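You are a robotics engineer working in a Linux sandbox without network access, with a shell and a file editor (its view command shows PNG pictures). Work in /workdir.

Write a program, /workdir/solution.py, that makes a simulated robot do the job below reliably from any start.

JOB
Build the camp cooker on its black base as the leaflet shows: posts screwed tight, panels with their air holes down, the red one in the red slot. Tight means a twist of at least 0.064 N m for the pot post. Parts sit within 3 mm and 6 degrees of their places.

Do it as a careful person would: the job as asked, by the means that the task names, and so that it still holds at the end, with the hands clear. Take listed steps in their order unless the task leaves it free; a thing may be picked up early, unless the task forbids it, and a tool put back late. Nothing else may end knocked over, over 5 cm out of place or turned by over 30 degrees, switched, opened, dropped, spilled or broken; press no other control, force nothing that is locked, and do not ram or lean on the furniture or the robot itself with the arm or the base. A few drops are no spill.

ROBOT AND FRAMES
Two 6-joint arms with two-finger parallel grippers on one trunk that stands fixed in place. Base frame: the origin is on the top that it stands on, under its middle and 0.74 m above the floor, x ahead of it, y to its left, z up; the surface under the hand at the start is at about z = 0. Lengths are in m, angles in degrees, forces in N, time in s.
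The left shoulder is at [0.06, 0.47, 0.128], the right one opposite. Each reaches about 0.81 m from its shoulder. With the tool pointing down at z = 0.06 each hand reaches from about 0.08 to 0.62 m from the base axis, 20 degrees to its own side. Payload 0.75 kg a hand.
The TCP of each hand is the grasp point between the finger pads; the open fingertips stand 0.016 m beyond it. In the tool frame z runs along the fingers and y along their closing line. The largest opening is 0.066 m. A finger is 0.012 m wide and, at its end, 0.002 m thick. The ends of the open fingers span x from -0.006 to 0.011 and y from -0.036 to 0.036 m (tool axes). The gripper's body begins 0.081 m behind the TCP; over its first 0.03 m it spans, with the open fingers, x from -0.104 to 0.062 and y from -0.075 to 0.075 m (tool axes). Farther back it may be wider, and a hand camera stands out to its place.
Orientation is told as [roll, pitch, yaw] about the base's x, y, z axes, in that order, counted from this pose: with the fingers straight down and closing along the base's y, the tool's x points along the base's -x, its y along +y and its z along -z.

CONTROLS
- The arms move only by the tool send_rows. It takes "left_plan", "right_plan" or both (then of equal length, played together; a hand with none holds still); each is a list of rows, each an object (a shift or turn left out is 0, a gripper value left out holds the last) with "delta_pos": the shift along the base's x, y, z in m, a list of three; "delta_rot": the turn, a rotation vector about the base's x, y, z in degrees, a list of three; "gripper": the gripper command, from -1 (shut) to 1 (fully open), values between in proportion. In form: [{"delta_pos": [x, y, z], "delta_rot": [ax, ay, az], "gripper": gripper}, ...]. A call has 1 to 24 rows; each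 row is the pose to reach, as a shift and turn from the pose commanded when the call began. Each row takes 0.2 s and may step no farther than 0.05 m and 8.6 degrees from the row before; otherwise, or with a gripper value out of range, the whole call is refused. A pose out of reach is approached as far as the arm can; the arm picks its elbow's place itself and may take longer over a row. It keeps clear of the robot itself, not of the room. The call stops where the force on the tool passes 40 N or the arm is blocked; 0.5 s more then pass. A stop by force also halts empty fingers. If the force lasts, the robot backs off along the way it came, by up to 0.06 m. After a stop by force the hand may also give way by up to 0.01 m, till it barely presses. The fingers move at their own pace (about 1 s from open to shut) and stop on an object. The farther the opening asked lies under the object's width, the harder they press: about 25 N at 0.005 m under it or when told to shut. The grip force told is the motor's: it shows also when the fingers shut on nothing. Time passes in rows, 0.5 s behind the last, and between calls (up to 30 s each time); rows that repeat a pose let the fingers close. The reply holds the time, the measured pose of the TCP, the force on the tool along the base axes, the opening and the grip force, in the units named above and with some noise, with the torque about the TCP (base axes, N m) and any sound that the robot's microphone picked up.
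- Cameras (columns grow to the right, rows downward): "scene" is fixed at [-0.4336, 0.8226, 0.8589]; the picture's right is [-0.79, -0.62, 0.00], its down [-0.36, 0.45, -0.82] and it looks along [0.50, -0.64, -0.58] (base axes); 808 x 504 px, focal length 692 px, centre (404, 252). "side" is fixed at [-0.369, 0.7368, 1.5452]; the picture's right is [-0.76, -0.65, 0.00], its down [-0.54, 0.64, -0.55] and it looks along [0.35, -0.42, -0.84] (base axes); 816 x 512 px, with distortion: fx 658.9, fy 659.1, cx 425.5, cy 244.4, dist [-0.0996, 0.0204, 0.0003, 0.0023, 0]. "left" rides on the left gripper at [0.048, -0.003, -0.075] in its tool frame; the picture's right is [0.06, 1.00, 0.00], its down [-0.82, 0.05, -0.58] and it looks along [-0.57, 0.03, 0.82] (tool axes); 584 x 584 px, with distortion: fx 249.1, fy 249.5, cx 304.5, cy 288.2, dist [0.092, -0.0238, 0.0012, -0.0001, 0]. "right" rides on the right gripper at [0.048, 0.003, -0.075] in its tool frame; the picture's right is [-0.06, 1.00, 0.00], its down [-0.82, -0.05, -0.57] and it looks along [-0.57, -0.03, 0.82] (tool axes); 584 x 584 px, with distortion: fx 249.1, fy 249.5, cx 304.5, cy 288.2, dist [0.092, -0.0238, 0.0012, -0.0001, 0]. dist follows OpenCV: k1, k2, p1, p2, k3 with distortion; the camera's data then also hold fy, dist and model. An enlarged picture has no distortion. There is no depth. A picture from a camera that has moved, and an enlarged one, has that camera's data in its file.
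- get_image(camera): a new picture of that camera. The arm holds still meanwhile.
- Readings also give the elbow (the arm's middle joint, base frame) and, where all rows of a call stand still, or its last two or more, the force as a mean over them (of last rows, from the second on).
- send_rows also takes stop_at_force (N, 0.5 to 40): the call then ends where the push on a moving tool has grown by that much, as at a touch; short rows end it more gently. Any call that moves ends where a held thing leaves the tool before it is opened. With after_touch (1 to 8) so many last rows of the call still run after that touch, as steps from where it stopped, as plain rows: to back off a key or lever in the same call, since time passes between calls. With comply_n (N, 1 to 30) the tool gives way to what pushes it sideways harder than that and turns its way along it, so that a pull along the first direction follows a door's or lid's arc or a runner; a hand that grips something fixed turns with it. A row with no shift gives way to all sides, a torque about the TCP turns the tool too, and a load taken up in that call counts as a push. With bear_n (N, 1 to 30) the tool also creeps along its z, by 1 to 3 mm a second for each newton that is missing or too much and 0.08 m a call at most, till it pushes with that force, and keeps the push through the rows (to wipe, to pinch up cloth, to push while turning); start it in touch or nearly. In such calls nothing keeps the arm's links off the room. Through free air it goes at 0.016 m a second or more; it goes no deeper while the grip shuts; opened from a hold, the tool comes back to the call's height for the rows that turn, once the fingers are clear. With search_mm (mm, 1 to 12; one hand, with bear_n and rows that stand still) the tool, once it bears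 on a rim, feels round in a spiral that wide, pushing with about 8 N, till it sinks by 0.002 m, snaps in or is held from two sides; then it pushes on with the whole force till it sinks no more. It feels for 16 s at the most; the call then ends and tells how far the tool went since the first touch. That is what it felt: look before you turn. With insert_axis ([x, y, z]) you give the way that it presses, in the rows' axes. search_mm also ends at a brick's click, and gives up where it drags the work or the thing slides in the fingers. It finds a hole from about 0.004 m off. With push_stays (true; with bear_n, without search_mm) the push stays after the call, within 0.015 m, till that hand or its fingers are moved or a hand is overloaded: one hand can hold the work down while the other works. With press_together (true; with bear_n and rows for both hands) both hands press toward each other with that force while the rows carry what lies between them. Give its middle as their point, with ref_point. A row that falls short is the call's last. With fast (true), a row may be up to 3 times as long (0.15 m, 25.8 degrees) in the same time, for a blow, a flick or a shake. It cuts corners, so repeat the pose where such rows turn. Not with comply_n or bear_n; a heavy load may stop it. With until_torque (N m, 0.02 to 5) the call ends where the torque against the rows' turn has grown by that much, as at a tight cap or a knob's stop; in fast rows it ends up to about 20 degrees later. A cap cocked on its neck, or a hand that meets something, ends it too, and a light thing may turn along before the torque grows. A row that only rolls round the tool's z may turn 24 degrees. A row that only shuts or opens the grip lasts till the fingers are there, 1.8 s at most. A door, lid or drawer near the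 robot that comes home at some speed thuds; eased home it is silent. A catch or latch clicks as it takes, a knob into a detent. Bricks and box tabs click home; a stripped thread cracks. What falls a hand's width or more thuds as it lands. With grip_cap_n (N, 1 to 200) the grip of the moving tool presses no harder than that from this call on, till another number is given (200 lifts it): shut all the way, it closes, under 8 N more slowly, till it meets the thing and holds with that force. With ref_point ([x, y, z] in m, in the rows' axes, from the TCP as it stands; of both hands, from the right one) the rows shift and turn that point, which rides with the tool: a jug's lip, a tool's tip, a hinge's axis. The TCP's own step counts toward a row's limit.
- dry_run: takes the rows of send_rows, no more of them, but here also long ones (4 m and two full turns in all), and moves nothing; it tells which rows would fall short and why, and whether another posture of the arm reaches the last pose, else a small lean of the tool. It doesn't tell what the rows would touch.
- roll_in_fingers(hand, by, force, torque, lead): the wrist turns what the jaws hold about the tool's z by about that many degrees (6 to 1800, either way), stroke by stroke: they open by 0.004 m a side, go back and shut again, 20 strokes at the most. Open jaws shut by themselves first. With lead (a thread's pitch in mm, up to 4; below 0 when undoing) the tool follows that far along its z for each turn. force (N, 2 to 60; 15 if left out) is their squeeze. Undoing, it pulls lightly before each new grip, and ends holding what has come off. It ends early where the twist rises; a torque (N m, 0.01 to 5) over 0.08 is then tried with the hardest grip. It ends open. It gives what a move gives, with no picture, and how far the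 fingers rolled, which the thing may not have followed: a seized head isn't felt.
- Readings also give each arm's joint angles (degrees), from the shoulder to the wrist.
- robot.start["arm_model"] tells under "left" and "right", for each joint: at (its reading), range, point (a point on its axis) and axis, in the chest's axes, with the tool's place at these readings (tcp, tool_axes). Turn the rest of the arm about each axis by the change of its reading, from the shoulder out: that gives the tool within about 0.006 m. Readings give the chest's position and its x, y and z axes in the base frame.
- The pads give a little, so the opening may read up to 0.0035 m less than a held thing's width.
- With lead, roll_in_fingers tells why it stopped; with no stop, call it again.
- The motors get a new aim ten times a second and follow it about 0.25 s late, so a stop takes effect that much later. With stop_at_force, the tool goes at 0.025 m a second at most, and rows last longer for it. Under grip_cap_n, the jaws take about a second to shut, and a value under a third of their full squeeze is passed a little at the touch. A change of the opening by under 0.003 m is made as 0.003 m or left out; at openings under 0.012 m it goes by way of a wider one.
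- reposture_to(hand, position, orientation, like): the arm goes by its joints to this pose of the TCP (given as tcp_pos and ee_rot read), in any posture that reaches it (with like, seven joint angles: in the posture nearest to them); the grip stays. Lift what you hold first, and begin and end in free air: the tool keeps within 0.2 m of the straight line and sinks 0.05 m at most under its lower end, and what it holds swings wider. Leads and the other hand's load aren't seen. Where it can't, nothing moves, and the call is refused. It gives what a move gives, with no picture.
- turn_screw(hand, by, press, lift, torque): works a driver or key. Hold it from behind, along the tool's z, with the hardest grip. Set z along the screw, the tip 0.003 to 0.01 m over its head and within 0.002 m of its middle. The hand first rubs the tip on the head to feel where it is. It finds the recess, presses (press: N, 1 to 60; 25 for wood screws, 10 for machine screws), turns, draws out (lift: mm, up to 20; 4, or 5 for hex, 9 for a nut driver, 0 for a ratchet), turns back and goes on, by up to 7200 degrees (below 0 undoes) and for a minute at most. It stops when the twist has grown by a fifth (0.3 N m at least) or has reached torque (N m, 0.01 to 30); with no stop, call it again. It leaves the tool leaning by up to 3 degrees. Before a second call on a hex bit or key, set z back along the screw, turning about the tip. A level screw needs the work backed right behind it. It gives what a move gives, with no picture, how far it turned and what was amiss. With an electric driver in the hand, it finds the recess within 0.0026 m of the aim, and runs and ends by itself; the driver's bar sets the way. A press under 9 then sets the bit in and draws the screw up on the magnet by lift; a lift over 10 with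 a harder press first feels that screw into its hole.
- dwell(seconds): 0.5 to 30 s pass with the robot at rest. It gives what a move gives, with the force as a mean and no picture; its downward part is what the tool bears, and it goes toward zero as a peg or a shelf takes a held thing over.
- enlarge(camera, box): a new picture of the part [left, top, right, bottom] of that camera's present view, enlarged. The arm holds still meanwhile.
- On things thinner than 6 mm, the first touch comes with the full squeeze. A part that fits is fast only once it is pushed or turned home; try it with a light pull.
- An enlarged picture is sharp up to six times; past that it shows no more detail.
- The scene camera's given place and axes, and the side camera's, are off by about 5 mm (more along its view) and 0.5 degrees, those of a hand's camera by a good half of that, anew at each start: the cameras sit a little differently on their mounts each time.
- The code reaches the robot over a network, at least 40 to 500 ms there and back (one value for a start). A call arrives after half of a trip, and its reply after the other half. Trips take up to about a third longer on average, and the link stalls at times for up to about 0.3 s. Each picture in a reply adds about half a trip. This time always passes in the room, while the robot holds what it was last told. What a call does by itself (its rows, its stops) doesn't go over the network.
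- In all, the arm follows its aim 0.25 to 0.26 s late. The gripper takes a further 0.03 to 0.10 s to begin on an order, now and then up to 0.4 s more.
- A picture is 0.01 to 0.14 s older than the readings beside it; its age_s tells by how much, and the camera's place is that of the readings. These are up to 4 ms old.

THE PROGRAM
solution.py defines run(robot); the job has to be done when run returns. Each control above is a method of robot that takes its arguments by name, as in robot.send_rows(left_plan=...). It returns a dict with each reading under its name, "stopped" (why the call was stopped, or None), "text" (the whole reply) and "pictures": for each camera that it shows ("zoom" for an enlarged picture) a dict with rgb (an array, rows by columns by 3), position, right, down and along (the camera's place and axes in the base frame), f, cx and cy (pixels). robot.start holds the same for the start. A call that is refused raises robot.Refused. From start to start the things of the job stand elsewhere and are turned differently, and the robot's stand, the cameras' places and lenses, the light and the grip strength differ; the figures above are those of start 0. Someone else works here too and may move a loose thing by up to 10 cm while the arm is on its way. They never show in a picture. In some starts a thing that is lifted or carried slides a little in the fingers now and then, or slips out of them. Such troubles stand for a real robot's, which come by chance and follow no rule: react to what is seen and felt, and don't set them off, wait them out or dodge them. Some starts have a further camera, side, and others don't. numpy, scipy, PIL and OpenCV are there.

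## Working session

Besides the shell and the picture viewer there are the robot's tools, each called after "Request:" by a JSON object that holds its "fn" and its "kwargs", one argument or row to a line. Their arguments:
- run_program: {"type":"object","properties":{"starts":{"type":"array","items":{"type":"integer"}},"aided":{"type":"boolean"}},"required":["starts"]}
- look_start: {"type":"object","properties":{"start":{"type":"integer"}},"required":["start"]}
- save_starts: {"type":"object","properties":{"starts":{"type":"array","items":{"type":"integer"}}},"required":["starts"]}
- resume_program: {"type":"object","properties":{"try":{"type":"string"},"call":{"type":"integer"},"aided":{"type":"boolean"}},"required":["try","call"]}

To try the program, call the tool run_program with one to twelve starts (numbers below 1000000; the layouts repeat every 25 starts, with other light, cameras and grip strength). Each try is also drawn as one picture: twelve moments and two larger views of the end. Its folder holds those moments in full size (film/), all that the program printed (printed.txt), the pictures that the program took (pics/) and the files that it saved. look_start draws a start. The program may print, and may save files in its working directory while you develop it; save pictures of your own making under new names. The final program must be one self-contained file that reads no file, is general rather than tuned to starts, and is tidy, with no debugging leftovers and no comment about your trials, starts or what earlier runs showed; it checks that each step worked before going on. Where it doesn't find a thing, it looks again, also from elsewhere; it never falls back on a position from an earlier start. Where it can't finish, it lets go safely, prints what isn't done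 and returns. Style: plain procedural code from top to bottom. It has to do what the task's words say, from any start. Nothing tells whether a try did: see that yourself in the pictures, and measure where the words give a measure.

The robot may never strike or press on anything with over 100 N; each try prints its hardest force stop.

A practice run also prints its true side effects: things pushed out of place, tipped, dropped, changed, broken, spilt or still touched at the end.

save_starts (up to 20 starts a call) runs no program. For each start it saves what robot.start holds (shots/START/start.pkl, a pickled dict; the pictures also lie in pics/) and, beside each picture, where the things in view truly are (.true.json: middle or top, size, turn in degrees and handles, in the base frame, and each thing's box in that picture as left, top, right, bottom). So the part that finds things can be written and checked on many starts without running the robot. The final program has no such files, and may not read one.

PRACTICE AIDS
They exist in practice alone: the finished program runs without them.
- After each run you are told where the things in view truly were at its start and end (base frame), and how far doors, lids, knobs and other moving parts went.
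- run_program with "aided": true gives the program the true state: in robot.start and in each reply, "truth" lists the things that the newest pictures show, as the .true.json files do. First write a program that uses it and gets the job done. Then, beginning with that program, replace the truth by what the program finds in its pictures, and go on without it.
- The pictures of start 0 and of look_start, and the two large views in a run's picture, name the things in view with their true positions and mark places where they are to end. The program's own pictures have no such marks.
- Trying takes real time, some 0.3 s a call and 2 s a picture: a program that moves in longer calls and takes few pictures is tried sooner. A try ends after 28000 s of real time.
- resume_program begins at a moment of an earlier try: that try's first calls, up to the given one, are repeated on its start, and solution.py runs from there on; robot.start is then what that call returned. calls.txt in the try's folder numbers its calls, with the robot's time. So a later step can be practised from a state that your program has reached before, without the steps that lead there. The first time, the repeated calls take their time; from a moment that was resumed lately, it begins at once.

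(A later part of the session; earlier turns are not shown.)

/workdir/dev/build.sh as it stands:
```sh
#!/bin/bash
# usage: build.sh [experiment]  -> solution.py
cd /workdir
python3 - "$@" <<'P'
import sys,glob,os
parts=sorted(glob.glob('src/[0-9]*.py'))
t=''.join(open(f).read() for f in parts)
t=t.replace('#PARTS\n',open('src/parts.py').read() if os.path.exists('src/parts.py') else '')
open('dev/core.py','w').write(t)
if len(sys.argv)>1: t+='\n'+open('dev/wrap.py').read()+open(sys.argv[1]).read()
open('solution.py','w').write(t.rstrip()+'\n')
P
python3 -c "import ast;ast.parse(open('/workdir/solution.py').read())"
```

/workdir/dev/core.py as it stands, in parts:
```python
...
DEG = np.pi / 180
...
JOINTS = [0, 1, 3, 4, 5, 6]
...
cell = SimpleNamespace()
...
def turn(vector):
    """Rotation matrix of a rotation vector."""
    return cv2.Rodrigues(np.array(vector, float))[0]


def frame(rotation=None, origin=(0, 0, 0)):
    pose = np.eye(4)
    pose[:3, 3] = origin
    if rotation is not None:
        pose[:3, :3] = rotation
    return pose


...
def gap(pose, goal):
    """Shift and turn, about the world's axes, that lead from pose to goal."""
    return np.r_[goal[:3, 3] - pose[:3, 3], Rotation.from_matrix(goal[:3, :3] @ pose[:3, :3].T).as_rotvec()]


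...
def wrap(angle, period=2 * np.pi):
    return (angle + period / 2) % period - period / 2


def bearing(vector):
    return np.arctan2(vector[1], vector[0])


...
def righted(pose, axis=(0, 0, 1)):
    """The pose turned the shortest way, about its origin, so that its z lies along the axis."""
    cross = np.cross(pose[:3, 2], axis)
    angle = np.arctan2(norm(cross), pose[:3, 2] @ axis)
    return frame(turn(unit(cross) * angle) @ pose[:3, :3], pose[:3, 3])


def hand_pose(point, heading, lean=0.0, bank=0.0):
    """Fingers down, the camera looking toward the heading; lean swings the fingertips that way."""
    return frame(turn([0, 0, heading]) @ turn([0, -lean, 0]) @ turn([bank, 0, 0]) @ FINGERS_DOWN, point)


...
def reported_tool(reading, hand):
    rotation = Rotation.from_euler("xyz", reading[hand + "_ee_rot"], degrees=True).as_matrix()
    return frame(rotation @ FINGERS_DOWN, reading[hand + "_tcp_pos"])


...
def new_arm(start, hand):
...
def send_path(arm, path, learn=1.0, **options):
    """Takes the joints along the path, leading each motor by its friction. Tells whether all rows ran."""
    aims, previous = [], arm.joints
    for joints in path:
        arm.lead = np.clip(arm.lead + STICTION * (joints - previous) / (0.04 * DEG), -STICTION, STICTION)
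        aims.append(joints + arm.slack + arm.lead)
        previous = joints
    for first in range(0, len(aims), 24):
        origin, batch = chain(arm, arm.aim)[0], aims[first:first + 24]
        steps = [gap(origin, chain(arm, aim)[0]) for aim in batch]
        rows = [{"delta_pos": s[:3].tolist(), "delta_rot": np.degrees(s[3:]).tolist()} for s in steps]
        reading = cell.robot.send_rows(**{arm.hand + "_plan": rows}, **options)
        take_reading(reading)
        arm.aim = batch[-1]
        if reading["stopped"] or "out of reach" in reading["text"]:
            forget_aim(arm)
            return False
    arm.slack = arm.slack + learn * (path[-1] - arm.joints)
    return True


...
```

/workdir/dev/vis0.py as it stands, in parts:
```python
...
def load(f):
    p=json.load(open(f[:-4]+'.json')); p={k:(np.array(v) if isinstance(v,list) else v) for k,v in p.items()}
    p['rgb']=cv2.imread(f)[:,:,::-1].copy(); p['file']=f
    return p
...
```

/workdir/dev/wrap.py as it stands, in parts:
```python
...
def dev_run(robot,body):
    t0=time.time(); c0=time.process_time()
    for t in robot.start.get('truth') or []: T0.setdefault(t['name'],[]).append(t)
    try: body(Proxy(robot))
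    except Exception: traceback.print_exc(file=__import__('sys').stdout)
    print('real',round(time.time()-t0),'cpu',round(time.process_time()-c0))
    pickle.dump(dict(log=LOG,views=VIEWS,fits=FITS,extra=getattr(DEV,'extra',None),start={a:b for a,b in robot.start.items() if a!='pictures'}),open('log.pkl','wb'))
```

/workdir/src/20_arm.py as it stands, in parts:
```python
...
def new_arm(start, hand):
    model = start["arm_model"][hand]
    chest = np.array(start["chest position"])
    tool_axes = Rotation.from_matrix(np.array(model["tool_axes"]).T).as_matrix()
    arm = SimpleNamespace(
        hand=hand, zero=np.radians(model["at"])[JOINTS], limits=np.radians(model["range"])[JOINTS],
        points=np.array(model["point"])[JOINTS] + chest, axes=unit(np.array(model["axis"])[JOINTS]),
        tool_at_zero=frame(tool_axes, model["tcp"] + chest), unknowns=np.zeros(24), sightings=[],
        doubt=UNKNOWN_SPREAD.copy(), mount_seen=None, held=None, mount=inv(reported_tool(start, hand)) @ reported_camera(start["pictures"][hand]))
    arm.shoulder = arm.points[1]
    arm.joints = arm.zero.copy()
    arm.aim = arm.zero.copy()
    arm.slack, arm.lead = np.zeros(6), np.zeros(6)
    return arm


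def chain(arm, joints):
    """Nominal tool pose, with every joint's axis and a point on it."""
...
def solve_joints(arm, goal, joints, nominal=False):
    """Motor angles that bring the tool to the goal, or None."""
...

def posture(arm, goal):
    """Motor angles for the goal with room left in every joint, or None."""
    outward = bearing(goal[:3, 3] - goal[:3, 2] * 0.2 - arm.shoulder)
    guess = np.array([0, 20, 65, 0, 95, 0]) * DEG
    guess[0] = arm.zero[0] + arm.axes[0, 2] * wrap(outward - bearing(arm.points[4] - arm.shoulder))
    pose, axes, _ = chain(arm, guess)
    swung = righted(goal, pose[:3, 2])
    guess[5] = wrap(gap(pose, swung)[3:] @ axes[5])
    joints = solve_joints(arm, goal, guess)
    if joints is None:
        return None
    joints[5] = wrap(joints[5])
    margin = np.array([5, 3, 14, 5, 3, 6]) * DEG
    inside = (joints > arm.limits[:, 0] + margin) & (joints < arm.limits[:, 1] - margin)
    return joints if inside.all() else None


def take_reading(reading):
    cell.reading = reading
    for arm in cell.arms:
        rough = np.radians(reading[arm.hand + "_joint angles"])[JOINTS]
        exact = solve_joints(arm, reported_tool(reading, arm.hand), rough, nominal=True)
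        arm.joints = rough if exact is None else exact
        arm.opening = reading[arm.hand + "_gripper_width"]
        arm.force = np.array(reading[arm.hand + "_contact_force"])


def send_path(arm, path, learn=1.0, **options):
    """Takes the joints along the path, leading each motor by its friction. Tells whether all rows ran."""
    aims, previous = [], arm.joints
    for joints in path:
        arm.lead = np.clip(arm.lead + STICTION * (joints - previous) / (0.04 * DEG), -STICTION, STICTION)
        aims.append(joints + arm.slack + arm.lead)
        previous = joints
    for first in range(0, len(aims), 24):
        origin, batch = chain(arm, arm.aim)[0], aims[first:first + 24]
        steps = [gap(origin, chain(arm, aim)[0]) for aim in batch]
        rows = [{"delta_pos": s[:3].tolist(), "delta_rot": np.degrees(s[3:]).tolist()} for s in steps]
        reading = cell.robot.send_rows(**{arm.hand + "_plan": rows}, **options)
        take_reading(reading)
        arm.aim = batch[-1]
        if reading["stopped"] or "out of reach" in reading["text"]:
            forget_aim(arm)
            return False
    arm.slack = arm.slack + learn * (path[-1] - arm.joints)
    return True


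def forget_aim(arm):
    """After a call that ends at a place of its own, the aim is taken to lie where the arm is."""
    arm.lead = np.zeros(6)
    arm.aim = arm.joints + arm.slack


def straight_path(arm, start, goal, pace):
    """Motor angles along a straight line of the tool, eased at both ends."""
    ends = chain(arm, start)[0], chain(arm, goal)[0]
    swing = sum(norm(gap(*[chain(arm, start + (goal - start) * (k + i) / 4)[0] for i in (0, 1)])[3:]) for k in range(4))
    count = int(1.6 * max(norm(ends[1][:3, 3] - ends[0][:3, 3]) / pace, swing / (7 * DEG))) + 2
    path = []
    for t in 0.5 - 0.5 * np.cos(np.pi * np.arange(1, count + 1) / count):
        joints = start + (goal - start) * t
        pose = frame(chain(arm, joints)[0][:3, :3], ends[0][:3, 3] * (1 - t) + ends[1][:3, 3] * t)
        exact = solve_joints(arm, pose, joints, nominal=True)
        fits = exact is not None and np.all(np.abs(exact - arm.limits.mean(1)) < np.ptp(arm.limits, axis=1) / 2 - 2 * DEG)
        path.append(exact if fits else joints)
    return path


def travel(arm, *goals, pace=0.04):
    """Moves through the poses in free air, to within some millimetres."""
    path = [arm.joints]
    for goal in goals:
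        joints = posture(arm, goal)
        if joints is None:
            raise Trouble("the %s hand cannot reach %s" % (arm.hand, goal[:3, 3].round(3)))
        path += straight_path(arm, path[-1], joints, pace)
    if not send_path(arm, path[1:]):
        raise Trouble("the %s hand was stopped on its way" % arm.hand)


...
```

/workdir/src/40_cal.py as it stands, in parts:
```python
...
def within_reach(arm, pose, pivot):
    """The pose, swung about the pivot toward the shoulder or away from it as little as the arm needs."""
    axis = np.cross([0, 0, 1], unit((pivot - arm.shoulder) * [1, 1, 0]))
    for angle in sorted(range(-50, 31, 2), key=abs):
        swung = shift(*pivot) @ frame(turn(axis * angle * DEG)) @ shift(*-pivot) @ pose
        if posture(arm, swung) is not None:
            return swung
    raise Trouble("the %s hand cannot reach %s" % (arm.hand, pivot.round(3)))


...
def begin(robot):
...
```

Request:
{"fn": "run_program", "kwargs": {
  "starts": [0],
  "aided": true
}}

```text
start 0: the program ran to its end; ended at 41 s after 23 calls; force stops 0; side effects: none; picture: runs/008_start0/film.png
truly, at the start (base frame, m): priming pan middle [0.163, -0.089, 0.013], turned 28.0 degrees; red can stove middle [0.43, -0.22, 0.032], turned -90.0 degrees; copper filler cover middle [0.34, -0.22, 0.018], turned -90.0 degrees; pot ring middle [0.222, -0.367, 0.02], turned 100.0 degrees; blue brew pot middle [0.41, -0.359, 0.044], turned -90.0 degrees; blue brew lid middle [0.194, 0.307, 0.024], turned -151.0 degrees; low windscreen panel middle [0.4, 0.1, 0.032], turned 0.0 degrees; tall windscreen panel middle [0.4, 0.148, 0.052], turned 0.0 degrees; tall windscreen panel middle [0.4, 0.193, 0.052], turned 0.0 degrees; tall windscreen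 panel middle [0.4, 0.238, 0.052], turned 0.0 degrees; tall windscreen panel middle [0.4, 0.283, 0.052], turned 0.0 degrees; tall windscreen panel middle [0.4, 0.328, 0.052], turned 0.0 degrees; pot post middle [0.265, 0.095, 0.051], turned -90.0 degrees; pot post middle [0.265, 0.15, 0.051], turned -90.0 degrees; pot post middle [0.265, 0.205, 0.051], turned -90.0 degrees; cooker base middle [0.335, -0.055, 0.02], turned -90.0 degrees
truly, at the end (base frame, m): priming pan middle [0.163, -0.089, 0.013], turned 28.0 degrees; red can stove middle [0.43, -0.22, 0.032], turned -90.0 degrees; copper filler cover middle [0.34, -0.22, 0.018], turned -90.0 degrees; pot ring middle [0.222, -0.367, 0.02], turned 100.0 degrees; blue brew pot middle [0.41, -0.359, 0.044], turned -90.0 degrees; blue brew lid middle [0.194, 0.307, 0.024], turned -151.0 degrees; low windscreen panel middle [0.4, 0.1, 0.032], turned 0.0 degrees; tall windscreen panel middle [0.4, 0.148, 0.052], turned 0.0 degrees; tall windscreen panel middle [0.4, 0.193, 0.052], turned 0.0 degrees; tall windscreen panel middle [0.4, 0.238, 0.052], turned 0.0 degrees; tall windscreen panel middle [0.4, 0.283, 0.052], turned 0.0 degrees; tall windscreen panel middle [0.4, 0.328, 0.052], turned 0.0 degrees; pot post middle [0.265, 0.095, 0.051], turned -90.0 degrees; pot post middle [0.265, 0.15, 0.051], turned -90.0 degrees; pot post middle [0.265, 0.205, 0.051], turned -90.0 degrees; cooker base middle [0.335, -0.055, 0.02], turned -90.0 degrees
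Traceback (most recent call last):
  File "solution.py", line 799, in dev_run
    try: body(Proxy(robot))
         ~~~~^^^^^^^^^^^^^^
  File "solution.py", line 807, in body
    DEV.draw=False; calibrate_arm(arm); calib_report(arm)
                    ~~~~~~~~~~~~~^^^^^
  File "solution.py", line 725, in calibrate_arm
    travel(arm, within_reach(arm, pose, centre))
    ~~~~~~^^^^^^^^^^^^^^^^^^^^^^^^^^^^^^^^^^^^^^
  File "solution.py", line 272, in travel
    raise Trouble("the %s hand was stopped on its way" % arm.hand)
<run_path>.Trouble: the right hand was stopped on its way
real 40 cpu 3
```

```bash
cd /workdir && cat runs/008_start0/printed.txt | head; cat > tmp/a.py <<'P'
import pickle,numpy as np,sys
np.set_printoptions(precision=2,suppress=True,linewidth=200)
L=pickle.load(open('/workdir/runs/008_start0/log.pkl','rb'))
for e in L['log'][-3:]:
    print(e['n'],e['name'],len(e['args'].get('right_plan',[]))); print(e['r']['text'])
print(L['start']['arm_model']['right']['range'])
P
python3 tmp/a.py
```

```text
Traceback (most recent call last):
  File "solution.py", line 799, in dev_run
    try: body(Proxy(robot))
         ~~~~^^^^^^^^^^^^^^
  File "solution.py", line 807, in body
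    DEV.draw=False; calibrate_arm(arm); calib_report(arm)
                    ~~~~~~~~~~~~~^^^^^
  File "solution.py", line 725, in calibrate_arm
    travel(arm, within_reach(arm, pose, centre))
    ~~~~~~^^^^^^^^^^^^^^^^^^^^^^^^^^^^^^^^^^^^^^
21 send_rows 13
clock: 38.3
left_tcp_pos: [0.2986, 0.3021, 0.2265]
left_ee_rot: [-1.1, -0.1, -29.7]
left_contact_force: [0.4, -0.3, 0.5]
left_moment: [-0.01, -0.04, 0.03]
left_gripper_width: 0.066
left_finger_force: 0.0
left_joint angles: [34.4, -12.8, 0.0, 104.3, 1.1, 88.4, 4.6]
left_elbow: [0.0529, 0.4749, 0.4341]
right_tcp_pos: [0.3523, -0.0266, 0.1675]
right_ee_rot: [10.3, -7.0, 117.6]
right_contact_force: [-3.2, -5.8, -1.7]
right_moment: [0.05, 0.01, 0.02]
right_gripper_width: 0.066
right_finger_force: 0.0
right_joint angles: [52.6, 47.7, 0.0, 27.5, 11.3, 110.9, -62.2]
right_elbow: [0.219, -0.2621, 0.286]
right joints allow a turn about the tool's z of: [230.0, -110.0]
chest position: [0.0001, -0.0, 0.1279]
chest axes: [[1.0, 0.0, 0.0], [0.0, 1.0, 0.0], [0.0, 0.0, 1.0]]
22 enlarge 0
2.05 times; it has an f, cx and cy of its own
23 send_rows 15
clock: 41.4
left_tcp_pos: [0.2986, 0.3022, 0.2266]
left_ee_rot: [-1.1, -0.1, -29.7]
left_contact_force: [0.6, -0.5, 1.3]
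left_moment: [0.0, 0.02, 0.05]
left_gripper_width: 0.066
left_finger_force: 0.1
left_joint angles: [34.4, -12.9, 0.0, 104.3, 1.1, 88.4, 4.6]
left_elbow: [0.0529, 0.4749, 0.4341]
right_tcp_pos: [0.3207, -0.019, 0.1791]
right_ee_rot: [9.2, 0.0, 160.4]
right_contact_force: [-0.7, -0.4, -0.9]
right_moment: [0.04, 0.02, -0.05]
right_gripper_width: 0.066
right_finger_force: 0.1
right_joint angles: [60.6, 53.5, 0.0, 13.3, -1.9, 122.2, -100.7]
right_elbow: [0.196, -0.2291, 0.2581]
right hand out of reach, approached as far as the arm can: row 10 (row 10: the arm is stretched; short by 0.003 m and 3.0 degrees)
right joints allow a turn about the tool's z of: [270.0, -70.0]
chest position: [0.0001, -0.0, 0.1279]
chest axes: [[1.0, 0.0, 0.0], [0.0, 1.0, 0.0], [0.0, 0.0, 1.0]]
[[-175.0, 175.0], [-104.0, 70.0], [0.0, 0.0], [2.0, 178.0], [-175.0, 175.0], [-105.0, 126.0], [-175.0, 175.0]]
```

```bash
cd /workdir && python3 - <<'P'
s=open('src/20_arm.py').read()
s=s.replace("    arm.slack, arm.lead = np.zeros(6), np.zeros(6)\n","    arm.lead = np.zeros(6)\n")
s=s.replace("aims.append(joints + arm.slack + arm.lead)","aims.append(joints + arm.lead)")
s=s.replace('''        if reading["stopped"] or "out of reach" in reading["text"]:
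            forget_aim(arm)
            return False
    arm.slack = arm.slack + learn * (path[-1] - arm.joints)
''','''        if reading["stopped"]:
            forget_aim(arm)
            return False
    arm.aim = arm.aim + learn * (arm.joints - path[-1])
''')
s=s.replace('''    arm.lead = np.zeros(6)
    arm.aim = arm.joints + arm.slack
''','''    arm.aim, arm.lead = arm.joints.copy(), np.zeros(6)
''')
i=s.index('def posture'); j=s.index('def take_reading')
s=s[:i]+'''def has_room(arm, joints, elbow):
    """Whether every joint is clear of its stops, and the elbow bent by so many degrees."""
    low, high = arm.limits.T + np.array([[5, 4, elbow - 2, 5, 4, 6], [-5, -4, -10, -5, -4, -6]]) * DEG
    return joints is not None and np.all(joints > low) and np.all(joints < high)


def posture(arm, goal, elbow=19):
    """Motor angles for the goal, or None."""
    outward = bearing(goal[:3, 3] - goal[:3, 2] * 0.2 - arm.shoulder)
    guess = np.array([0, 20, 65, 0, 95, 0]) * DEG
    guess[0] = arm.zero[0] + arm.axes[0, 2] * wrap(outward - bearing(arm.points[4] - arm.shoulder))
    pose, axes, _ = chain(arm, guess)
    guess[5] = wrap(gap(pose, righted(goal, pose[:3, 2]))[3:] @ axes[5])
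    joints = solve_joints(arm, goal, guess)
    if joints is not None:
        joints[5] = wrap(joints[5])
    return joints if has_room(arm, joints, elbow) else None


'''+s[j:]
i=s.index('def straight_path'); j=s.index('def travel')
s=s[:i]+'''def straight_path(arm, start, goal, pace):
    """Motor angles along as straight a line of the tool as the arm allows, eased at both ends."""
    poses = [chain(arm, start + (goal - start) * t)[0] for t in np.linspace(0, 1, 5)]
    length, swing = sum(norm(gap(a, b).reshape(2, 3), axis=1) for a, b in zip(poses, poses[1:]))
    count = int(1.6 * max(length / pace, swing / (7 * DEG))) + 2
    shares = 0.5 - 0.5 * np.cos(np.pi * np.arange(1, count + 1) / count)
    curved = start + (goal - start) * shares[:, None]
    for straightness in (1, 0.6, 0.3):
        path = []
        for t, joints in zip(shares, curved):
            pose = chain(arm, joints)[0]
            pose[:3, 3] += straightness * (poses[0][:3, 3] * (1 - t) + poses[-1][:3, 3] * t - pose[:3, 3])
            path.append(solve_joints(arm, pose, joints, nominal=True))
        if all(has_room(arm, joints, 16) for joints in path):
            return path
    return list(curved)


'''+s[j:]
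open('src/20_arm.py','w').write(s)
s=open('src/40_cal.py').read()
s=s.replace("if posture(arm, swung) is not None:","if posture(arm, swung, elbow=32) is not None:")
open('src/40_cal.py','w').write(s)
P
grep -n slack src/*.py; dev/build.sh dev/e4.py
```

```text
(no output)
```

Request:
{"fn": "run_program", "kwargs": {
  "starts": [0],
  "aided": true
}}

```text
start 0: the program ran to its end; ended at 382 s after 216 calls; force stops 0; side effects: none; picture: runs/009_start0/film.png
truly, at the start (base frame, m): priming pan middle [0.163, -0.089, 0.013], turned 28.0 degrees; red can stove middle [0.43, -0.22, 0.032], turned -90.0 degrees; copper filler cover middle [0.34, -0.22, 0.018], turned -90.0 degrees; pot ring middle [0.222, -0.367, 0.02], turned 100.0 degrees; blue brew pot middle [0.41, -0.359, 0.044], turned -90.0 degrees; blue brew lid middle [0.194, 0.307, 0.024], turned -151.0 degrees; low windscreen panel middle [0.4, 0.1, 0.032], turned 0.0 degrees; tall windscreen panel middle [0.4, 0.148, 0.052], turned 0.0 degrees; tall windscreen panel middle [0.4, 0.193, 0.052], turned 0.0 degrees; tall windscreen panel middle [0.4, 0.238, 0.052], turned 0.0 degrees; tall windscreen panel middle [0.4, 0.283, 0.052], turned 0.0 degrees; tall windscreen panel middle [0.4, 0.328, 0.052], turned 0.0 degrees; pot post middle [0.265, 0.095, 0.051], turned -90.0 degrees; pot post middle [0.265, 0.15, 0.051], turned -90.0 degrees; pot post middle [0.265, 0.205, 0.051], turned -90.0 degrees; cooker base middle [0.335, -0.055, 0.02], turned -90.0 degrees
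truly, at the end (base frame, m): priming pan middle [0.163, -0.089, 0.013], turned 28.0 degrees; red can stove middle [0.43, -0.22, 0.032], turned -90.0 degrees; copper filler cover middle [0.34, -0.22, 0.018], turned -90.0 degrees; pot ring middle [0.222, -0.367, 0.02], turned 100.0 degrees; blue brew pot middle [0.41, -0.359, 0.044], turned -90.0 degrees; blue brew lid middle [0.194, 0.307, 0.024], turned -151.0 degrees; low windscreen panel middle [0.4, 0.1, 0.032], turned 0.0 degrees; tall windscreen panel middle [0.4, 0.148, 0.052], turned 0.0 degrees; tall windscreen panel middle [0.4, 0.193, 0.052], turned 0.0 degrees; tall windscreen panel middle [0.4, 0.238, 0.052], turned 0.0 degrees; tall windscreen panel middle [0.4, 0.283, 0.052], turned 0.0 degrees; tall windscreen panel middle [0.4, 0.328, 0.052], turned 0.0 degrees; pot post middle [0.265, 0.095, 0.051], turned -90.0 degrees; pot post middle [0.265, 0.15, 0.051], turned -90.0 degrees; pot post middle [0.265, 0.205, 0.051], turned -90.0 degrees; cooker base middle [0.335, -0.055, 0.02], turned -90.0 degrees
and): the arm was blocked (upper arm on something outside); the commanded pose is now the measured one []
the right hand was stopped on its way
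pot ring [16, 17, 18]
blue brew pot [19, 20, 21, 22]
red can stove [23, 24, 25, 26]
copper filler cover [27, 28, 29, 30]
zero [56.07 22.73 79.2   2.   68.94 -1.19]
zero [56.07 22.75 79.14  2.   68.98 -1.19]
zero [56.07 22.77 79.09  2.   69.01 -1.2 ]
zero [56.06 22.82 78.98  2.   69.08 -1.2 ]
zero [56.06 22.78 79.05  2.01 68.94 -1.21]
zero [56.04 22.79 79.02  2.01 68.97 -1.22]
zero [56.04 22.82 78.97  2.01 68.98 -1.22]
zero [56.03 22.83 78.96  2.01 68.99 -1.23]
dwell [56.03 22.85 78.9   2.01 69.02 -1.24]
dwell [55.98 22.87 78.84  2.02 69.06 -1.28]
dwell [55.97 22.88 78.81  2.02 69.08 -1.29]
dwell [55.97 22.91 78.77  2.02 69.1  -1.3 ]
dwell [55.96 22.92 78.76  2.02 69.09 -1.31]
dwell [55.95 22.93 78.75  2.02 69.1  -1.32]
dwell [55.95 22.89 78.83  2.03 68.96 -1.32]
dwell [55.94 22.9  78.83  2.03 68.95 -1.33]
settle [-2.55 -0.63  2.46  0.18 -0.13  0.11] False 6 [-0.73 -1.22  1.3  -0.31 -0.17  0.04]
settle [-2.02 -0.13 -0.51 -0.38  0.11 -0.02] True 1 [-0.14  0.31 -0.32  0.04 -0.15  0.09]
settle [ 1.24 -0.07 -0.91  0.11  0.15  0.04] True 5 [-0.13 -0.09 -0.3  -0.13 -0.05  0.08]
settle [-0.13 -0.69  0.19 -0.26 -0.09  0.07] True 1 [-0.15  0.01 -0.02 -0.07  0.03  0.01]
settle [-1.04  0.3  -1.15  0.08  0.27 -0.36] False 6 [-0.65  0.81 -0.36  0.25  0.17  0.04]
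settle [ 1.29  0.07 -0.87 -0.16  0.09  0.39] False 6 [ 0.27  0.67 -0.    0.37 -0.01  0.13]
left base [332.81 -48.23   9.     0.     0.     0.75] stand [ 4.05  4.9   0.19  0.21 -0.21  2.34] zero [1.44 0.1  0.52 1.09 3.66 0.95] sag [ 0.   -0.01 -0.16 -0.09  0.08 -0.  ] mount [ 0.38 -3.65  5.14 -0.21 -0.04  0.01]
   n 8 res rms [0.15 0.22 0.13 0.12 0.14 0.03] max [0.24 0.48 0.2  0.27 0.23 0.05]
pot post [41, 42, 43]
low windscreen panel [44, 45, 46, 47]
tall windscreen panel [48, 49, 50, 51]
blue brew lid [52, 53, 54, 55]
settle [-1.55  0.5   3.89 -0.52 -0.07  0.16] False 6 [-0.18 -0.07  0.12 -0.01  0.24 -0.05]
settle [ 0.89 -0.83  3.6  -0.63 -0.27  0.01] False 6 [-0.24  0.49 -1.65 -0.13  0.26 -0.13]
settle [-0.36 -0.5  -2.94 -0.01  0.2  -0.24] False 6 [-0.48 -0.23 -0.17 -0.23  0.18 -0.16]
settle [ 1.45 -0.07  5.5  -0.48 -0.14 -0.13] False 6 [ 0.56 -0.13  0.02 -0.    0.23 -0.05]
settle [ 0.71 -0.83 -3.51  0.23  0.24 -0.42] False 6 [ 0.35 -1.26 -0.83 -0.28 -0.07 -0.21]
settle [ 0.66  0.6   2.82 -0.35 -0.13 -0.18] False 6 [ 0.28  0.73 -0.83 -0.08 -0.    0.13]
real 323 cpu 11
```

```bash
cd /workdir && head -12 runs/009_start0/printed.txt; cat > tmp/a.py <<'P'
import pickle,numpy as np,sys
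sys.path.insert(0,'dev')
from core import *
np.set_printoptions(precision=2,suppress=True,linewidth=200)
L=pickle.load(open('/workdir/runs/009_start0/log.pkl','rb'))
st=pickle.load(open('shots/0/start.pkl','rb'))
for e in L['log']:
    if e['r']['stopped']: print(e['n'],e['r']['text'])
arm=new_arm(st,'left')
# replay commanded pose for left over the last calls
cmd=None
for e in L['log'][-50:-1]:
    r=e['r']
    if 'left_plan' not in e['args']: continue
    q=solve_joints(arm,reported_tool(r,'left'),np.radians(r['left_joint angles'])[JOINTS],nominal=True)
    row=e['args']['left_plan'][-1]
    if cmd is None: cmd=chain(arm,q)[0]; qa=q; qp=q
    else:
        cmd=frame(turn(np.radians(row['delta_rot']))@cmd[:3,:3],cmd[:3,3]+row['delta_pos'])
    qn=solve_joints(arm,cmd,qa,nominal=True)
    print(e['n'],len(e['args']['left_plan']),'daim',(qn-qa)/DEG,'dq',(q-qp)/DEG,'aim-q',(qn-q)/DEG); qa=qn; qp=q
P
python3 tmp/a.py
```

```text
right base [332.81 -48.23   9.     0.     0.     0.75] stand [ 4.42  3.94  0.7  -0.53  0.25  0.26] zero [ 0.57 -0.25  0.48 -0.66  0.69  1.35] sag [-0.   -0.03 -0.13 -0.41 -0.03 -0.  ] mount [-1.91  0.27 -0.16 -0.19 -0.48  0.11]
   n 8 res rms [0.15 0.11 0.13 0.08 0.16 0.04] max [0.21 0.22 0.26 0.17 0.28 0.05]
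priming pan [13, 14, 15]
   [35 send_rows] stopped in row 10 (right hand): the arm was blocked (upper arm on something outside); the commanded pose is now the measured one []
the right hand was stopped on its way
pot ring [16, 17, 18]
blue brew pot [19, 20, 21, 22]
red can stove [23, 24, 25, 26]
copper filler cover [27, 28, 29, 30]
zero [56.07 22.73 79.2   2.   68.94 -1.19]
zero [56.07 22.75 79.14  2.   68.98 -1.19]
zero [56.07 22.77 79.09  2.   69.01 -1.2 ]
35 clock: 67.5
left_tcp_pos: [0.2987, 0.302, 0.2267]
left_ee_rot: [-0.8, -0.1, -29.7]
left_contact_force: [0.6, 0.1, -0.3]
left_moment: [0.01, 0.04, 0.03]
left_gripper_width: 0.066
left_finger_force: 0.0
left_joint angles: [34.6, -12.8, 0.0, 104.2, 0.8, 88.5, 4.9]
left_elbow: [0.0532, 0.4751, 0.434]
right_tcp_pos: [0.1787, -0.3915, 0.136]
right_ee_rot: [-1.6, -32.7, 35.2]
right_contact_force: [-0.7, 0.2, -1.1]
right_moment: [0.02, -0.02, -0.01]
right_gripper_width: 0.066
right_finger_force: 0.0
right_joint angles: [37.2, -71.1, 0.0, 156.8, -3.0, 61.7, 3.1]
right_elbow: [-0.151, -0.6301, 0.281]
right joints allow a turn about the tool's z of: [150.0, -150.0]
the right upper arm leant on something, up to 40 N
chest position: [0.0001, -0.0, 0.1279]
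chest axes: [[1.0, -0.0001, 0.0], [0.0001, 1.0, 0.0], [0.0, 0.0, 1.0]]
hardest press of base, trunk or arm so far: 40 N
stops so far: 1
stopped in row 10 (right hand): the arm was blocked (upper arm on something outside); the commanded pose is now the measured one
168 18 daim [0. 0. 0. 0. 0. 0.] dq [0. 0. 0. 0. 0. 0.] aim-q [0. 0. 0. 0. 0. 0.]
170 24 daim [ -58.61    2.21   -7.35   39.2     3.95 -156.59] dq [ -57.75    3.67   -8.5    39.69    4.8  -155.14] aim-q [-0.87 -1.46  1.15 -0.49 -0.85 -1.45]
171 17 daim [-33.77  -4.67   8.46  22.66  -4.44 -91.77] dq [-32.63  -5.5    8.72  21.64  -4.83 -90.37] aim-q [-2.01 -0.63  0.88  0.53 -0.46 -2.84]
173 18 daim [ 54.41  54.   -69.85 -32.45 -11.63 123.66] dq [ 52.2   54.71 -70.05 -30.96 -10.66 120.56] aim-q [ 0.21 -1.34  1.08 -0.96 -1.42  0.26]
174 4 daim [ 0.28 -2.43 -0.37  0.25 -0.05  0.9 ] dq [ 0.2  -0.61 -0.71  0.07  0.14  0.66] aim-q [ 0.28 -3.15  1.43 -0.78 -1.62  0.5 ]
175 2 daim [ 0.   -0.72  1.01  0.32 -0.27  0.07] dq [ 0.09 -0.73  0.05  0.18 -0.22  0.51] aim-q [ 0.2  -3.15  2.39 -0.64 -1.68  0.05]
176 2 daim [ 0.08 -0.01  0.46 -0.19  0.03 -0.31] dq [ 0.04 -0.35  1.02  0.12 -0.37 -0.1 ] aim-q [ 0.24 -2.8   1.83 -0.95 -1.28 -0.16]
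177 2 daim [ 0.03  1.13 -0.9  -0.22  0.05 -0.03] dq [ 0.03 -0.03 -0.09 -0.33  0.02  0.15] aim-q [ 0.24 -1.65  1.01 -0.85 -1.25 -0.34]
178 2 daim [-0.5   0.34 -0.4   0.29  0.11 -0.35] dq [-0.05  0.21 -0.68  0.28  0.37 -0.34] aim-q [-0.21 -1.51  1.3  -0.84 -1.51 -0.35]
179 2 daim [ 0.    0.12  0.78 -0.27 -0.03  0.29] dq [ 0.01  0.12  0.15 -0.08 -0.17 -0.06] aim-q [-0.21 -1.51  1.93 -1.03 -1.37  0.  ]
180 2 daim [ 0.01 -0.   -0.   -0.1   0.18  0.14] dq [ 0.01 -0.04  0.27 -0.24 -0.13  0.19] aim-q [-0.22 -1.47  1.66 -0.88 -1.06 -0.05]
181 4 daim [-0.49 -2.08 -1.19  0.37  1.73 -0.78] dq [-0.41 -0.6  -0.72  0.21  2.11 -0.51] aim-q [-0.29 -2.95  1.18 -0.72 -1.44 -0.32]
182 2 daim [ 0.   -0.32 -0.03 -0.17 -0.35  0.28] dq [ 0.   -0.05 -0.76 -0.12  0.21  0.13] aim-q [-0.29 -3.22  1.91 -0.78 -2.01 -0.17]
183 2 daim [ 0.   -0.28  0.43  0.03 -0.21 -0.02] dq [ 0.   -0.34 -0.02  0.01 -0.35  0.01] aim-q [-0.29 -3.16  2.36 -0.75 -1.87 -0.2 ]
184 2 daim [-0.09 -0.02  0.8   0.29 -0.13 -0.36] dq [-0.14 -0.23  1.08  0.21 -0.55 -0.1 ] aim-q [-0.24 -2.94  2.08 -0.67 -1.46 -0.46]
185 2 daim [-0.    1.2  -0.75  0.15  0.17 -0.24] dq [-0.04  0.03 -0.02  0.43 -0.21 -0.57] aim-q [-0.2  -1.78  1.35 -0.95 -1.08 -0.14]
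186 2 daim [ 0.49  0.24 -0.33 -0.43  0.32  0.56] dq [ 0.   -0.11 -0.01 -0.3   0.52 -0.01] aim-q [ 0.29 -1.42  1.02 -1.08 -1.27  0.43]
187 2 daim [ 0.11  0.36 -0.31 -0.12  0.03  0.39] dq [ 0.23  0.45 -0.78 -0.47  0.43  0.75] aim-q [ 0.18 -1.51  1.49 -0.73 -1.67  0.07]
188 5 daim [ 1.17  1.24  1.46 -0.01 -2.    1.15] dq [ 1.18  1.1   0.63 -0.12 -1.8   1.32] aim-q [ 0.18 -1.37  2.32 -0.62 -1.87 -0.09]
189 2 daim [-0.    0.19  0.24  0.18 -0.35 -0.38] dq [ 0.02  0.2   0.62  0.28 -1.02  0.04] aim-q [ 0.15 -1.38  1.94 -0.71 -1.2  -0.51]
190 2 daim [ 0.01  0.01 -0.91 -0.15  0.35 -0.19] dq [ 0.01  0.13 -0.24 -0.09  0.81  0.03] aim-q [ 0.16 -1.5   1.26 -0.77 -1.65 -0.73]
191 2 daim [ 0.   -1.14 -0.24 -0.05 -0.05 -0.19] dq [-0.03 -0.07 -0.48  0.18  0.03 -0.77] aim-q [ 0.2  -2.57  1.5  -0.99 -1.74 -0.15]
192 2 daim [-0.03 -0.    0.69 -0.09  0.09  0.51] dq [ 0.02 -0.04  0.14 -0.01 -0.2   0.03] aim-q [ 0.15 -2.54  2.05 -1.07 -1.45  0.34]
193 2 daim [ 0.03 -0.03  0.11 -0.16  0.03  0.4 ] dq [ 0.02  0.09 -0.17 -0.53  0.19  0.58] aim-q [ 0.16 -2.67  2.33 -0.7  -1.61  0.15]
194 2 daim [ 0.02 -0.03  0.34  0.22 -0.1  -0.15] dq [ 0.01 -0.03  0.15  0.08  0.08  0.07] aim-q [ 0.17 -2.67  2.53 -0.57 -1.79 -0.07]
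195 3 daim [-1.54 -0.66  0.25  0.47  0.4  -1.4 ] dq [-0.9  -0.35  0.73  0.33 -0.   -0.99] aim-q [-0.47 -2.99  2.04 -0.43 -1.38 -0.49]
196 2 daim [-0.2  -0.31 -0.96  0.21  0.26 -0.37] dq [-0.41 -0.23 -0.28  0.58  0.5  -0.4 ] aim-q [-0.26 -3.07  1.36 -0.8  -1.62 -0.45]
197 2 daim [ 0.63  0.   -0.33 -0.33  0.09  0.16] dq [ 0.05 -0.19 -0.06 -0.25 -0.25 -0.15] aim-q [ 0.31 -2.88  1.1  -0.87 -1.28 -0.15]
198 2 daim [ 0.15 -0.17 -0.02 -0.11 -0.17  0.22] dq [ 0.19 -0.02 -0.66 -0.12  0.58  0.12] aim-q [ 0.28 -3.03  1.74 -0.85 -2.03 -0.04]
199 2 daim [ 0.   -0.03  0.6  -0.12 -0.41  0.18] dq [ 0.04 -0.05  0.02 -0.01 -0.67  0.06] aim-q [ 0.24 -3.01  2.31 -0.97 -1.77  0.08]
200 2 daim [ 0.05  1.21  0.66 -0.18  0.14  0.21] dq [ 0.03  0.08  0.93 -0.21 -0.02  0.  ] aim-q [ 0.25 -1.89  2.04 -0.94 -1.61  0.28]
201 2 daim [-0.49  0.02 -0.78  0.24 -0.09 -0.01] dq [ 0.02 -0.11 -0.08 -0.05 -0.11  0.24] aim-q [-0.27 -1.75  1.34 -0.65 -1.6   0.04]
202 3 daim [-0.66  1.86 -1.89  0.28 -0.03 -0.88] dq [-0.57  1.44 -1.69  0.15  0.05 -0.21] aim-q [-0.36 -1.33  1.14 -0.52 -1.68 -0.63]
203 2 daim [-0.11  0.54 -0.29  0.25  0.05 -0.57] dq [-0.24  0.55 -0.26  0.48 -0.1  -0.78] aim-q [-0.23 -1.34  1.1  -0.75 -1.52 -0.42]
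204 2 daim [ 0.58 -0.    0.01 -0.29 -0.01  0.38] dq [ 0.11  0.43 -0.7  -0.08  0.16 -0.06] aim-q [ 0.24 -1.78  1.81 -0.95 -1.7   0.02]
205 2 daim [ 0.   -1.12  0.31  0.    0.12  0.13] dq [ 0.03  0.04 -0.26 -0.11  0.02  0.07] aim-q [ 0.21 -2.93  2.38 -0.84 -1.6   0.08]
206 2 daim [ 0.04 -0.44  0.82 -0.08  0.04  0.18] dq [-0.02 -0.47  1.3   0.1  -0.32 -0.05] aim-q [ 0.27 -2.9   1.9  -1.02 -1.23  0.31]
207 2 daim [-0.02  0.02 -0.88 -0.07  0.08  0.16] dq [ 0.    0.03 -0.61  0.    0.58 -0.  ] aim-q [ 0.25 -2.91  1.63 -1.08 -1.73  0.47]
208 2 daim [ 0.    0.02  0.69 -0.09 -0.09  0.19] dq [ 0.03 -0.09  0.15 -0.32  0.15  0.53] aim-q [ 0.22 -2.79  2.18 -0.85 -1.97  0.14]
209 3 daim [-0.69 -1.29 -0.69  0.19  1.32 -0.66] dq [-0.16 -0.87 -0.24  0.04  1.2  -0.19] aim-q [-0.32 -3.22  1.72 -0.71 -1.85 -0.34]
210 2 daim [-0.14 -0.39  0.64  0.15 -0.15 -0.35] dq [ 0.   -0.61  0.25  0.01 -0.54  0.01] aim-q [-0.47 -2.99  2.11 -0.57 -1.46 -0.7 ]
211 2 daim [-0.15  1.29  0.12  0.1   0.07 -0.3 ] dq [-0.38  0.03  0.11  0.28  0.06 -0.36] aim-q [-0.24 -1.73  2.12 -0.74 -1.45 -0.64]
212 2 daim [ 0.65  0.19 -0.57 -0.17  0.21 -0.  ] dq [ 0.12  0.03  0.01 -0.01  0.05 -0.36] aim-q [ 0.28 -1.57  1.54 -0.9  -1.3  -0.28]
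213 2 daim [ 0.12  0.16 -0.22 -0.13  0.15  0.48] dq [ 0.18  0.27 -0.37 -0.24  0.6   0.15] aim-q [ 0.21 -1.68  1.7  -0.79 -1.75  0.05]
214 2 daim [ 0.    0.   -0.02 -0.15  0.04  0.37] dq [ 0.02  0.07 -0.27 -0.    0.2   0.02] aim-q [ 0.2  -1.74  1.94 -0.94 -1.91  0.39]
215 2 daim [-0.49 -1.25  0.82  0.16 -0.3   0.16] dq [-0.02 -0.02  0.01  0.07 -0.18  0.15] aim-q [-0.27 -2.97  2.76 -0.85 -2.03  0.4 ]
```

View /workdir/runs/009_start0/film.png

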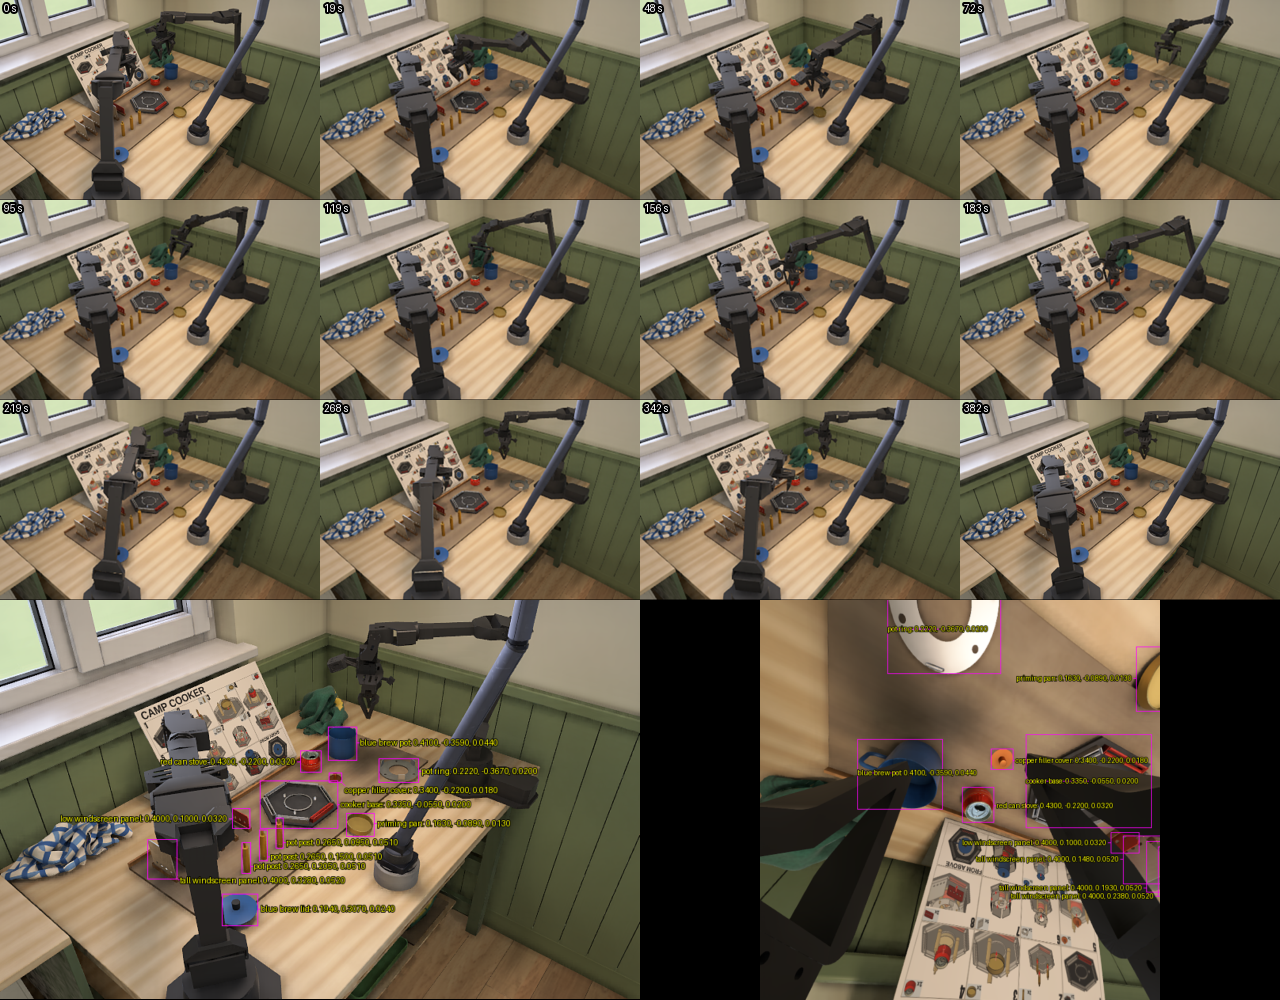

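```bash
cd /workdir && cat > dev/e5.py <<'P'
def body(robot):
    begin(robot); arm=cell.right
    p=np.array([0.33,-0.05,0.12]); travel(arm,hand_pose(p,bearing(p-arm.shoulder),0))
    a0=arm.aim.copy(); q0=np.array(cell.reading['right_joint angles'])[JOINTS]; p0=np.array(cell.reading['right_tcp_pos'])
    def go(d,n=1,rep=0):
        a=a0+np.array(d)*DEG; o=chain(arm,arm.aim)[0]
        S=[gap(o,chain(arm,arm.aim+(a-arm.aim)*min(1,(k+1)/n))[0]) for k in range(n+rep)]
        r=robot.send_rows(right_plan=[{"delta_pos": s[:3].tolist(), "delta_rot": np.degrees(s[3:]).tolist()} for s in S]); arm.aim=a
        print(np.array(d,float),np.array(r['right_joint angles'])[JOINTS]-q0,(np.array(r['right_tcp_pos'])-p0)*1e3)
    e=np.eye(6)
    print('A')
    for v in list(range(1,11))+list(range(9,-1,-1)): go(e[4]*v*0.1)
    print('B')
    for v in (-.2,-.4,-.6,-.8,-.4,0,-.8,0): go(e[1]*v)
    print('C')
    for v in (.02,0,.1,0,.2,0): go(e[0]*v)
    print('D')
    for v in list(range(1,11))+list(range(9,-1,-1)): go(e[2]*v*0.2)
    print('E')
    for v in (.2,.4,.6,.8,.6,.4,.2,0): go(e[4]*v,1,4)
    print('F')
    for v in (-.8,0,-.8,0): go(e[1]*v,1,4)
def run(robot): dev_run(robot,body)
P
dev/build.sh dev/e5.py
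```

```text
(no output)
```

Request:
{"fn": "run_program", "kwargs": {
  "starts": [0]
}}

```text
start 0: the program ran to its end; ended at 68 s after 67 calls; force stops 0; side effects: none; picture: runs/010_start0/film.png
truly, at the start (base frame, m): priming pan middle [0.163, -0.089, 0.013], turned 28.0 degrees; red can stove middle [0.43, -0.22, 0.032], turned -90.0 degrees; copper filler cover middle [0.34, -0.22, 0.018], turned -90.0 degrees; pot ring middle [0.222, -0.367, 0.02], turned 100.0 degrees; blue brew pot middle [0.41, -0.359, 0.044], turned -90.0 degrees; blue brew lid middle [0.194, 0.307, 0.024], turned -151.0 degrees; low windscreen panel middle [0.4, 0.1, 0.032], turned 0.0 degrees; tall windscreen panel middle [0.4, 0.148, 0.052], turned 0.0 degrees; tall windscreen panel middle [0.4, 0.193, 0.052], turned 0.0 degrees; tall windscreen panel middle [0.4, 0.238, 0.052], turned 0.0 degrees; tall windscreen panel middle [0.4, 0.283, 0.052], turned 0.0 degrees; tall windscreen panel middle [0.4, 0.328, 0.052], turned 0.0 degrees; pot post middle [0.265, 0.095, 0.051], turned -90.0 degrees; pot post middle [0.265, 0.15, 0.051], turned -90.0 degrees; pot post middle [0.265, 0.205, 0.051], turned -90.0 degrees; cooker base middle [0.335, -0.055, 0.02], turned -90.0 degrees
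truly, at the end (base frame, m): priming pan middle [0.163, -0.089, 0.013], turned 28.0 degrees; red can stove middle [0.43, -0.22, 0.032], turned -90.0 degrees; copper filler cover middle [0.34, -0.22, 0.018], turned -90.0 degrees; pot ring middle [0.222, -0.367, 0.02], turned 100.0 degrees; blue brew pot middle [0.41, -0.359, 0.044], turned -90.0 degrees; blue brew lid middle [0.194, 0.307, 0.024], turned -151.0 degrees; low windscreen panel middle [0.4, 0.1, 0.032], turned 0.0 degrees; tall windscreen panel middle [0.4, 0.148, 0.052], turned 0.0 degrees; tall windscreen panel middle [0.4, 0.193, 0.052], turned 0.0 degrees; tall windscreen panel middle [0.4, 0.238, 0.052], turned 0.0 degrees; tall windscreen panel middle [0.4, 0.283, 0.052], turned 0.0 degrees; tall windscreen panel middle [0.4, 0.328, 0.052], turned 0.0 degrees; pot post middle [0.265, 0.095, 0.051], turned -90.0 degrees; pot post middle [0.265, 0.15, 0.051], turned -90.0 degrees; pot post middle [0.265, 0.205, 0.051], turned -90.0 degrees; cooker base middle [0.335, -0.055, 0.02], turned -90.0 degrees
0.1  0.  -0.2] [-0.1  4.1  0.1]
[0. 0. 0. 0. 0. 0.] [ 0.2  0.5 -0.9  0.2  0.1 -0.3] [-0.1  4.1  0. ]
D
[0.  0.  0.2 0.  0.  0. ] [ 0.2  0.5 -0.5  0.2 -0.2 -0.3] [-0.5  3.3 -1.9]
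[0.  0.  0.4 0.  0.  0. ] [ 0.2  0.5 -0.3  0.2 -0.2 -0.3] [-1.   2.8 -3. ]
[0.  0.  0.6 0.  0.  0. ] [ 0.2  0.5 -0.2  0.2 -0.2 -0.3] [-1.1  2.7 -3.2]
[0.  0.  0.8 0.  0.  0. ] [ 0.2  0.5  0.   0.2 -0.2 -0.3] [-1.9  1.4 -4.5]
[0. 0. 1. 0. 0. 0.] [ 0.2  0.5  0.4  0.2 -0.3 -0.3] [-2.3  0.6 -6.5]
[0.  0.  1.2 0.  0.  0. ] [ 0.3  0.5  0.4  0.2 -0.3 -0.3] [-2.5  0.5 -6.7]
[0.  0.  1.4 0.  0.  0. ] [ 0.3  0.5  0.6  0.2 -0.3 -0.3] [-3.2 -0.3 -7.4]
[0.  0.  1.6 0.  0.  0. ] [ 0.3  0.5  1.   0.1 -0.4 -0.3] [-3.5 -1.5 -9.6]
[0.  0.  1.8 0.  0.  0. ] [ 0.3  0.5  1.   0.1 -0.2 -0.3] [-3.9 -1.9 -9.6]
[0. 0. 2. 0. 0. 0.] [ 0.3  0.5  1.3  0.1 -0.4 -0.3] [ -4.3  -2.4 -11. ]
[0.  0.  1.8 0.  0.  0. ] [ 0.3  0.5  1.3  0.1 -0.3 -0.3] [ -4.6  -2.7 -11. ]
[0.  0.  1.6 0.  0.  0. ] [ 0.3  0.5  1.3  0.1  0.  -0.3] [ -4.9  -3.6 -10.9]
[0.  0.  1.4 0.  0.  0. ] [ 0.3  0.5  0.8  0.1  0.3 -0.3] [-4.6 -2.3 -8.5]
[0.  0.  1.2 0.  0.  0. ] [ 0.3  0.5  0.7  0.1  0.4 -0.3] [-4.6 -2.2 -8.3]
[0. 0. 1. 0. 0. 0.] [ 0.3  0.5  0.7  0.   0.1 -0.3] [-3.8 -2.2 -8. ]
[0.  0.  0.8 0.  0.  0. ] [ 0.3  0.5  0.7  0.2 -0.1 -0.3] [-3.7 -0.9 -8.2]
[0.  0.  0.6 0.  0.  0. ] [ 0.3  0.5  0.4  0.2  0.  -0.3] [-3.3 -0.4 -6.7]
[0.  0.  0.4 0.  0.  0. ] [ 0.3  0.5 -0.1  0.2  0.4 -0.3] [-2.9  0.6 -3.9]
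[0.  0.  0.2 0.  0.  0. ] [ 0.3  0.5 -0.1  0.1  0.2 -0.3] [-2.   1.  -3.9]
[0. 0. 0. 0. 0. 0.] [ 0.3  0.5 -0.6  0.1  0.3 -0.3] [-1.3  2.3 -1.7]
E
[0.  0.  0.  0.  0.2 0. ] [ 0.3  0.5 -0.7  0.   0.4 -0.3] [-1.1  2.6 -1.3]
[0.  0.  0.  0.  0.4 0. ] [ 0.3  0.6 -0.7  0.   0.3 -0.3] [-1.   3.1 -1.3]
[0.  0.  0.  0.  0.6 0. ] [ 0.3  0.6 -0.7  0.1  0.4 -0.3] [-1.4  2.7 -1.4]
[0.  0.  0.  0.  0.8 0. ] [ 0.3  0.6 -0.7  0.1  0.5 -0.3] [-1.6  2.1 -1.6]
[0.  0.  0.  0.  0.6 0. ] [ 0.3  0.6 -0.7  0.1  0.6 -0.3] [-1.8  1.8 -1.7]
[0.  0.  0.  0.  0.4 0. ] [ 0.3  0.6 -0.7  0.1  0.5 -0.3] [-1.5  2.3 -1.7]
[0.  0.  0.  0.  0.2 0. ] [ 0.3  0.6 -0.7  0.1  0.5 -0.3] [-1.6  2.2 -1.6]
[0. 0. 0. 0. 0. 0.] [ 0.3  0.6 -0.8  0.1  0.5 -0.3] [-1.5  2.4 -1.5]
F
[-0.  -0.8 -0.  -0.  -0.  -0. ] [ 0.3  0.6 -0.8  0.2  0.  -0.2] [-0.6  4.5 -1.2]
[0. 0. 0. 0. 0. 0.] [ 0.3  0.6 -0.7  0.2 -0.1 -0.3] [-0.7  4.4 -1.6]
[-0.  -0.8 -0.  -0.  -0.  -0. ] [ 0.3  0.6 -0.7  0.1  0.2 -0.2] [-0.9  3.4 -1.2]
[0. 0. 0. 0. 0. 0.] [ 0.3  0.6 -0.8  0.1 -0.1 -0.2] [-0.5  4.2 -1.2]
real 50 cpu 0
```

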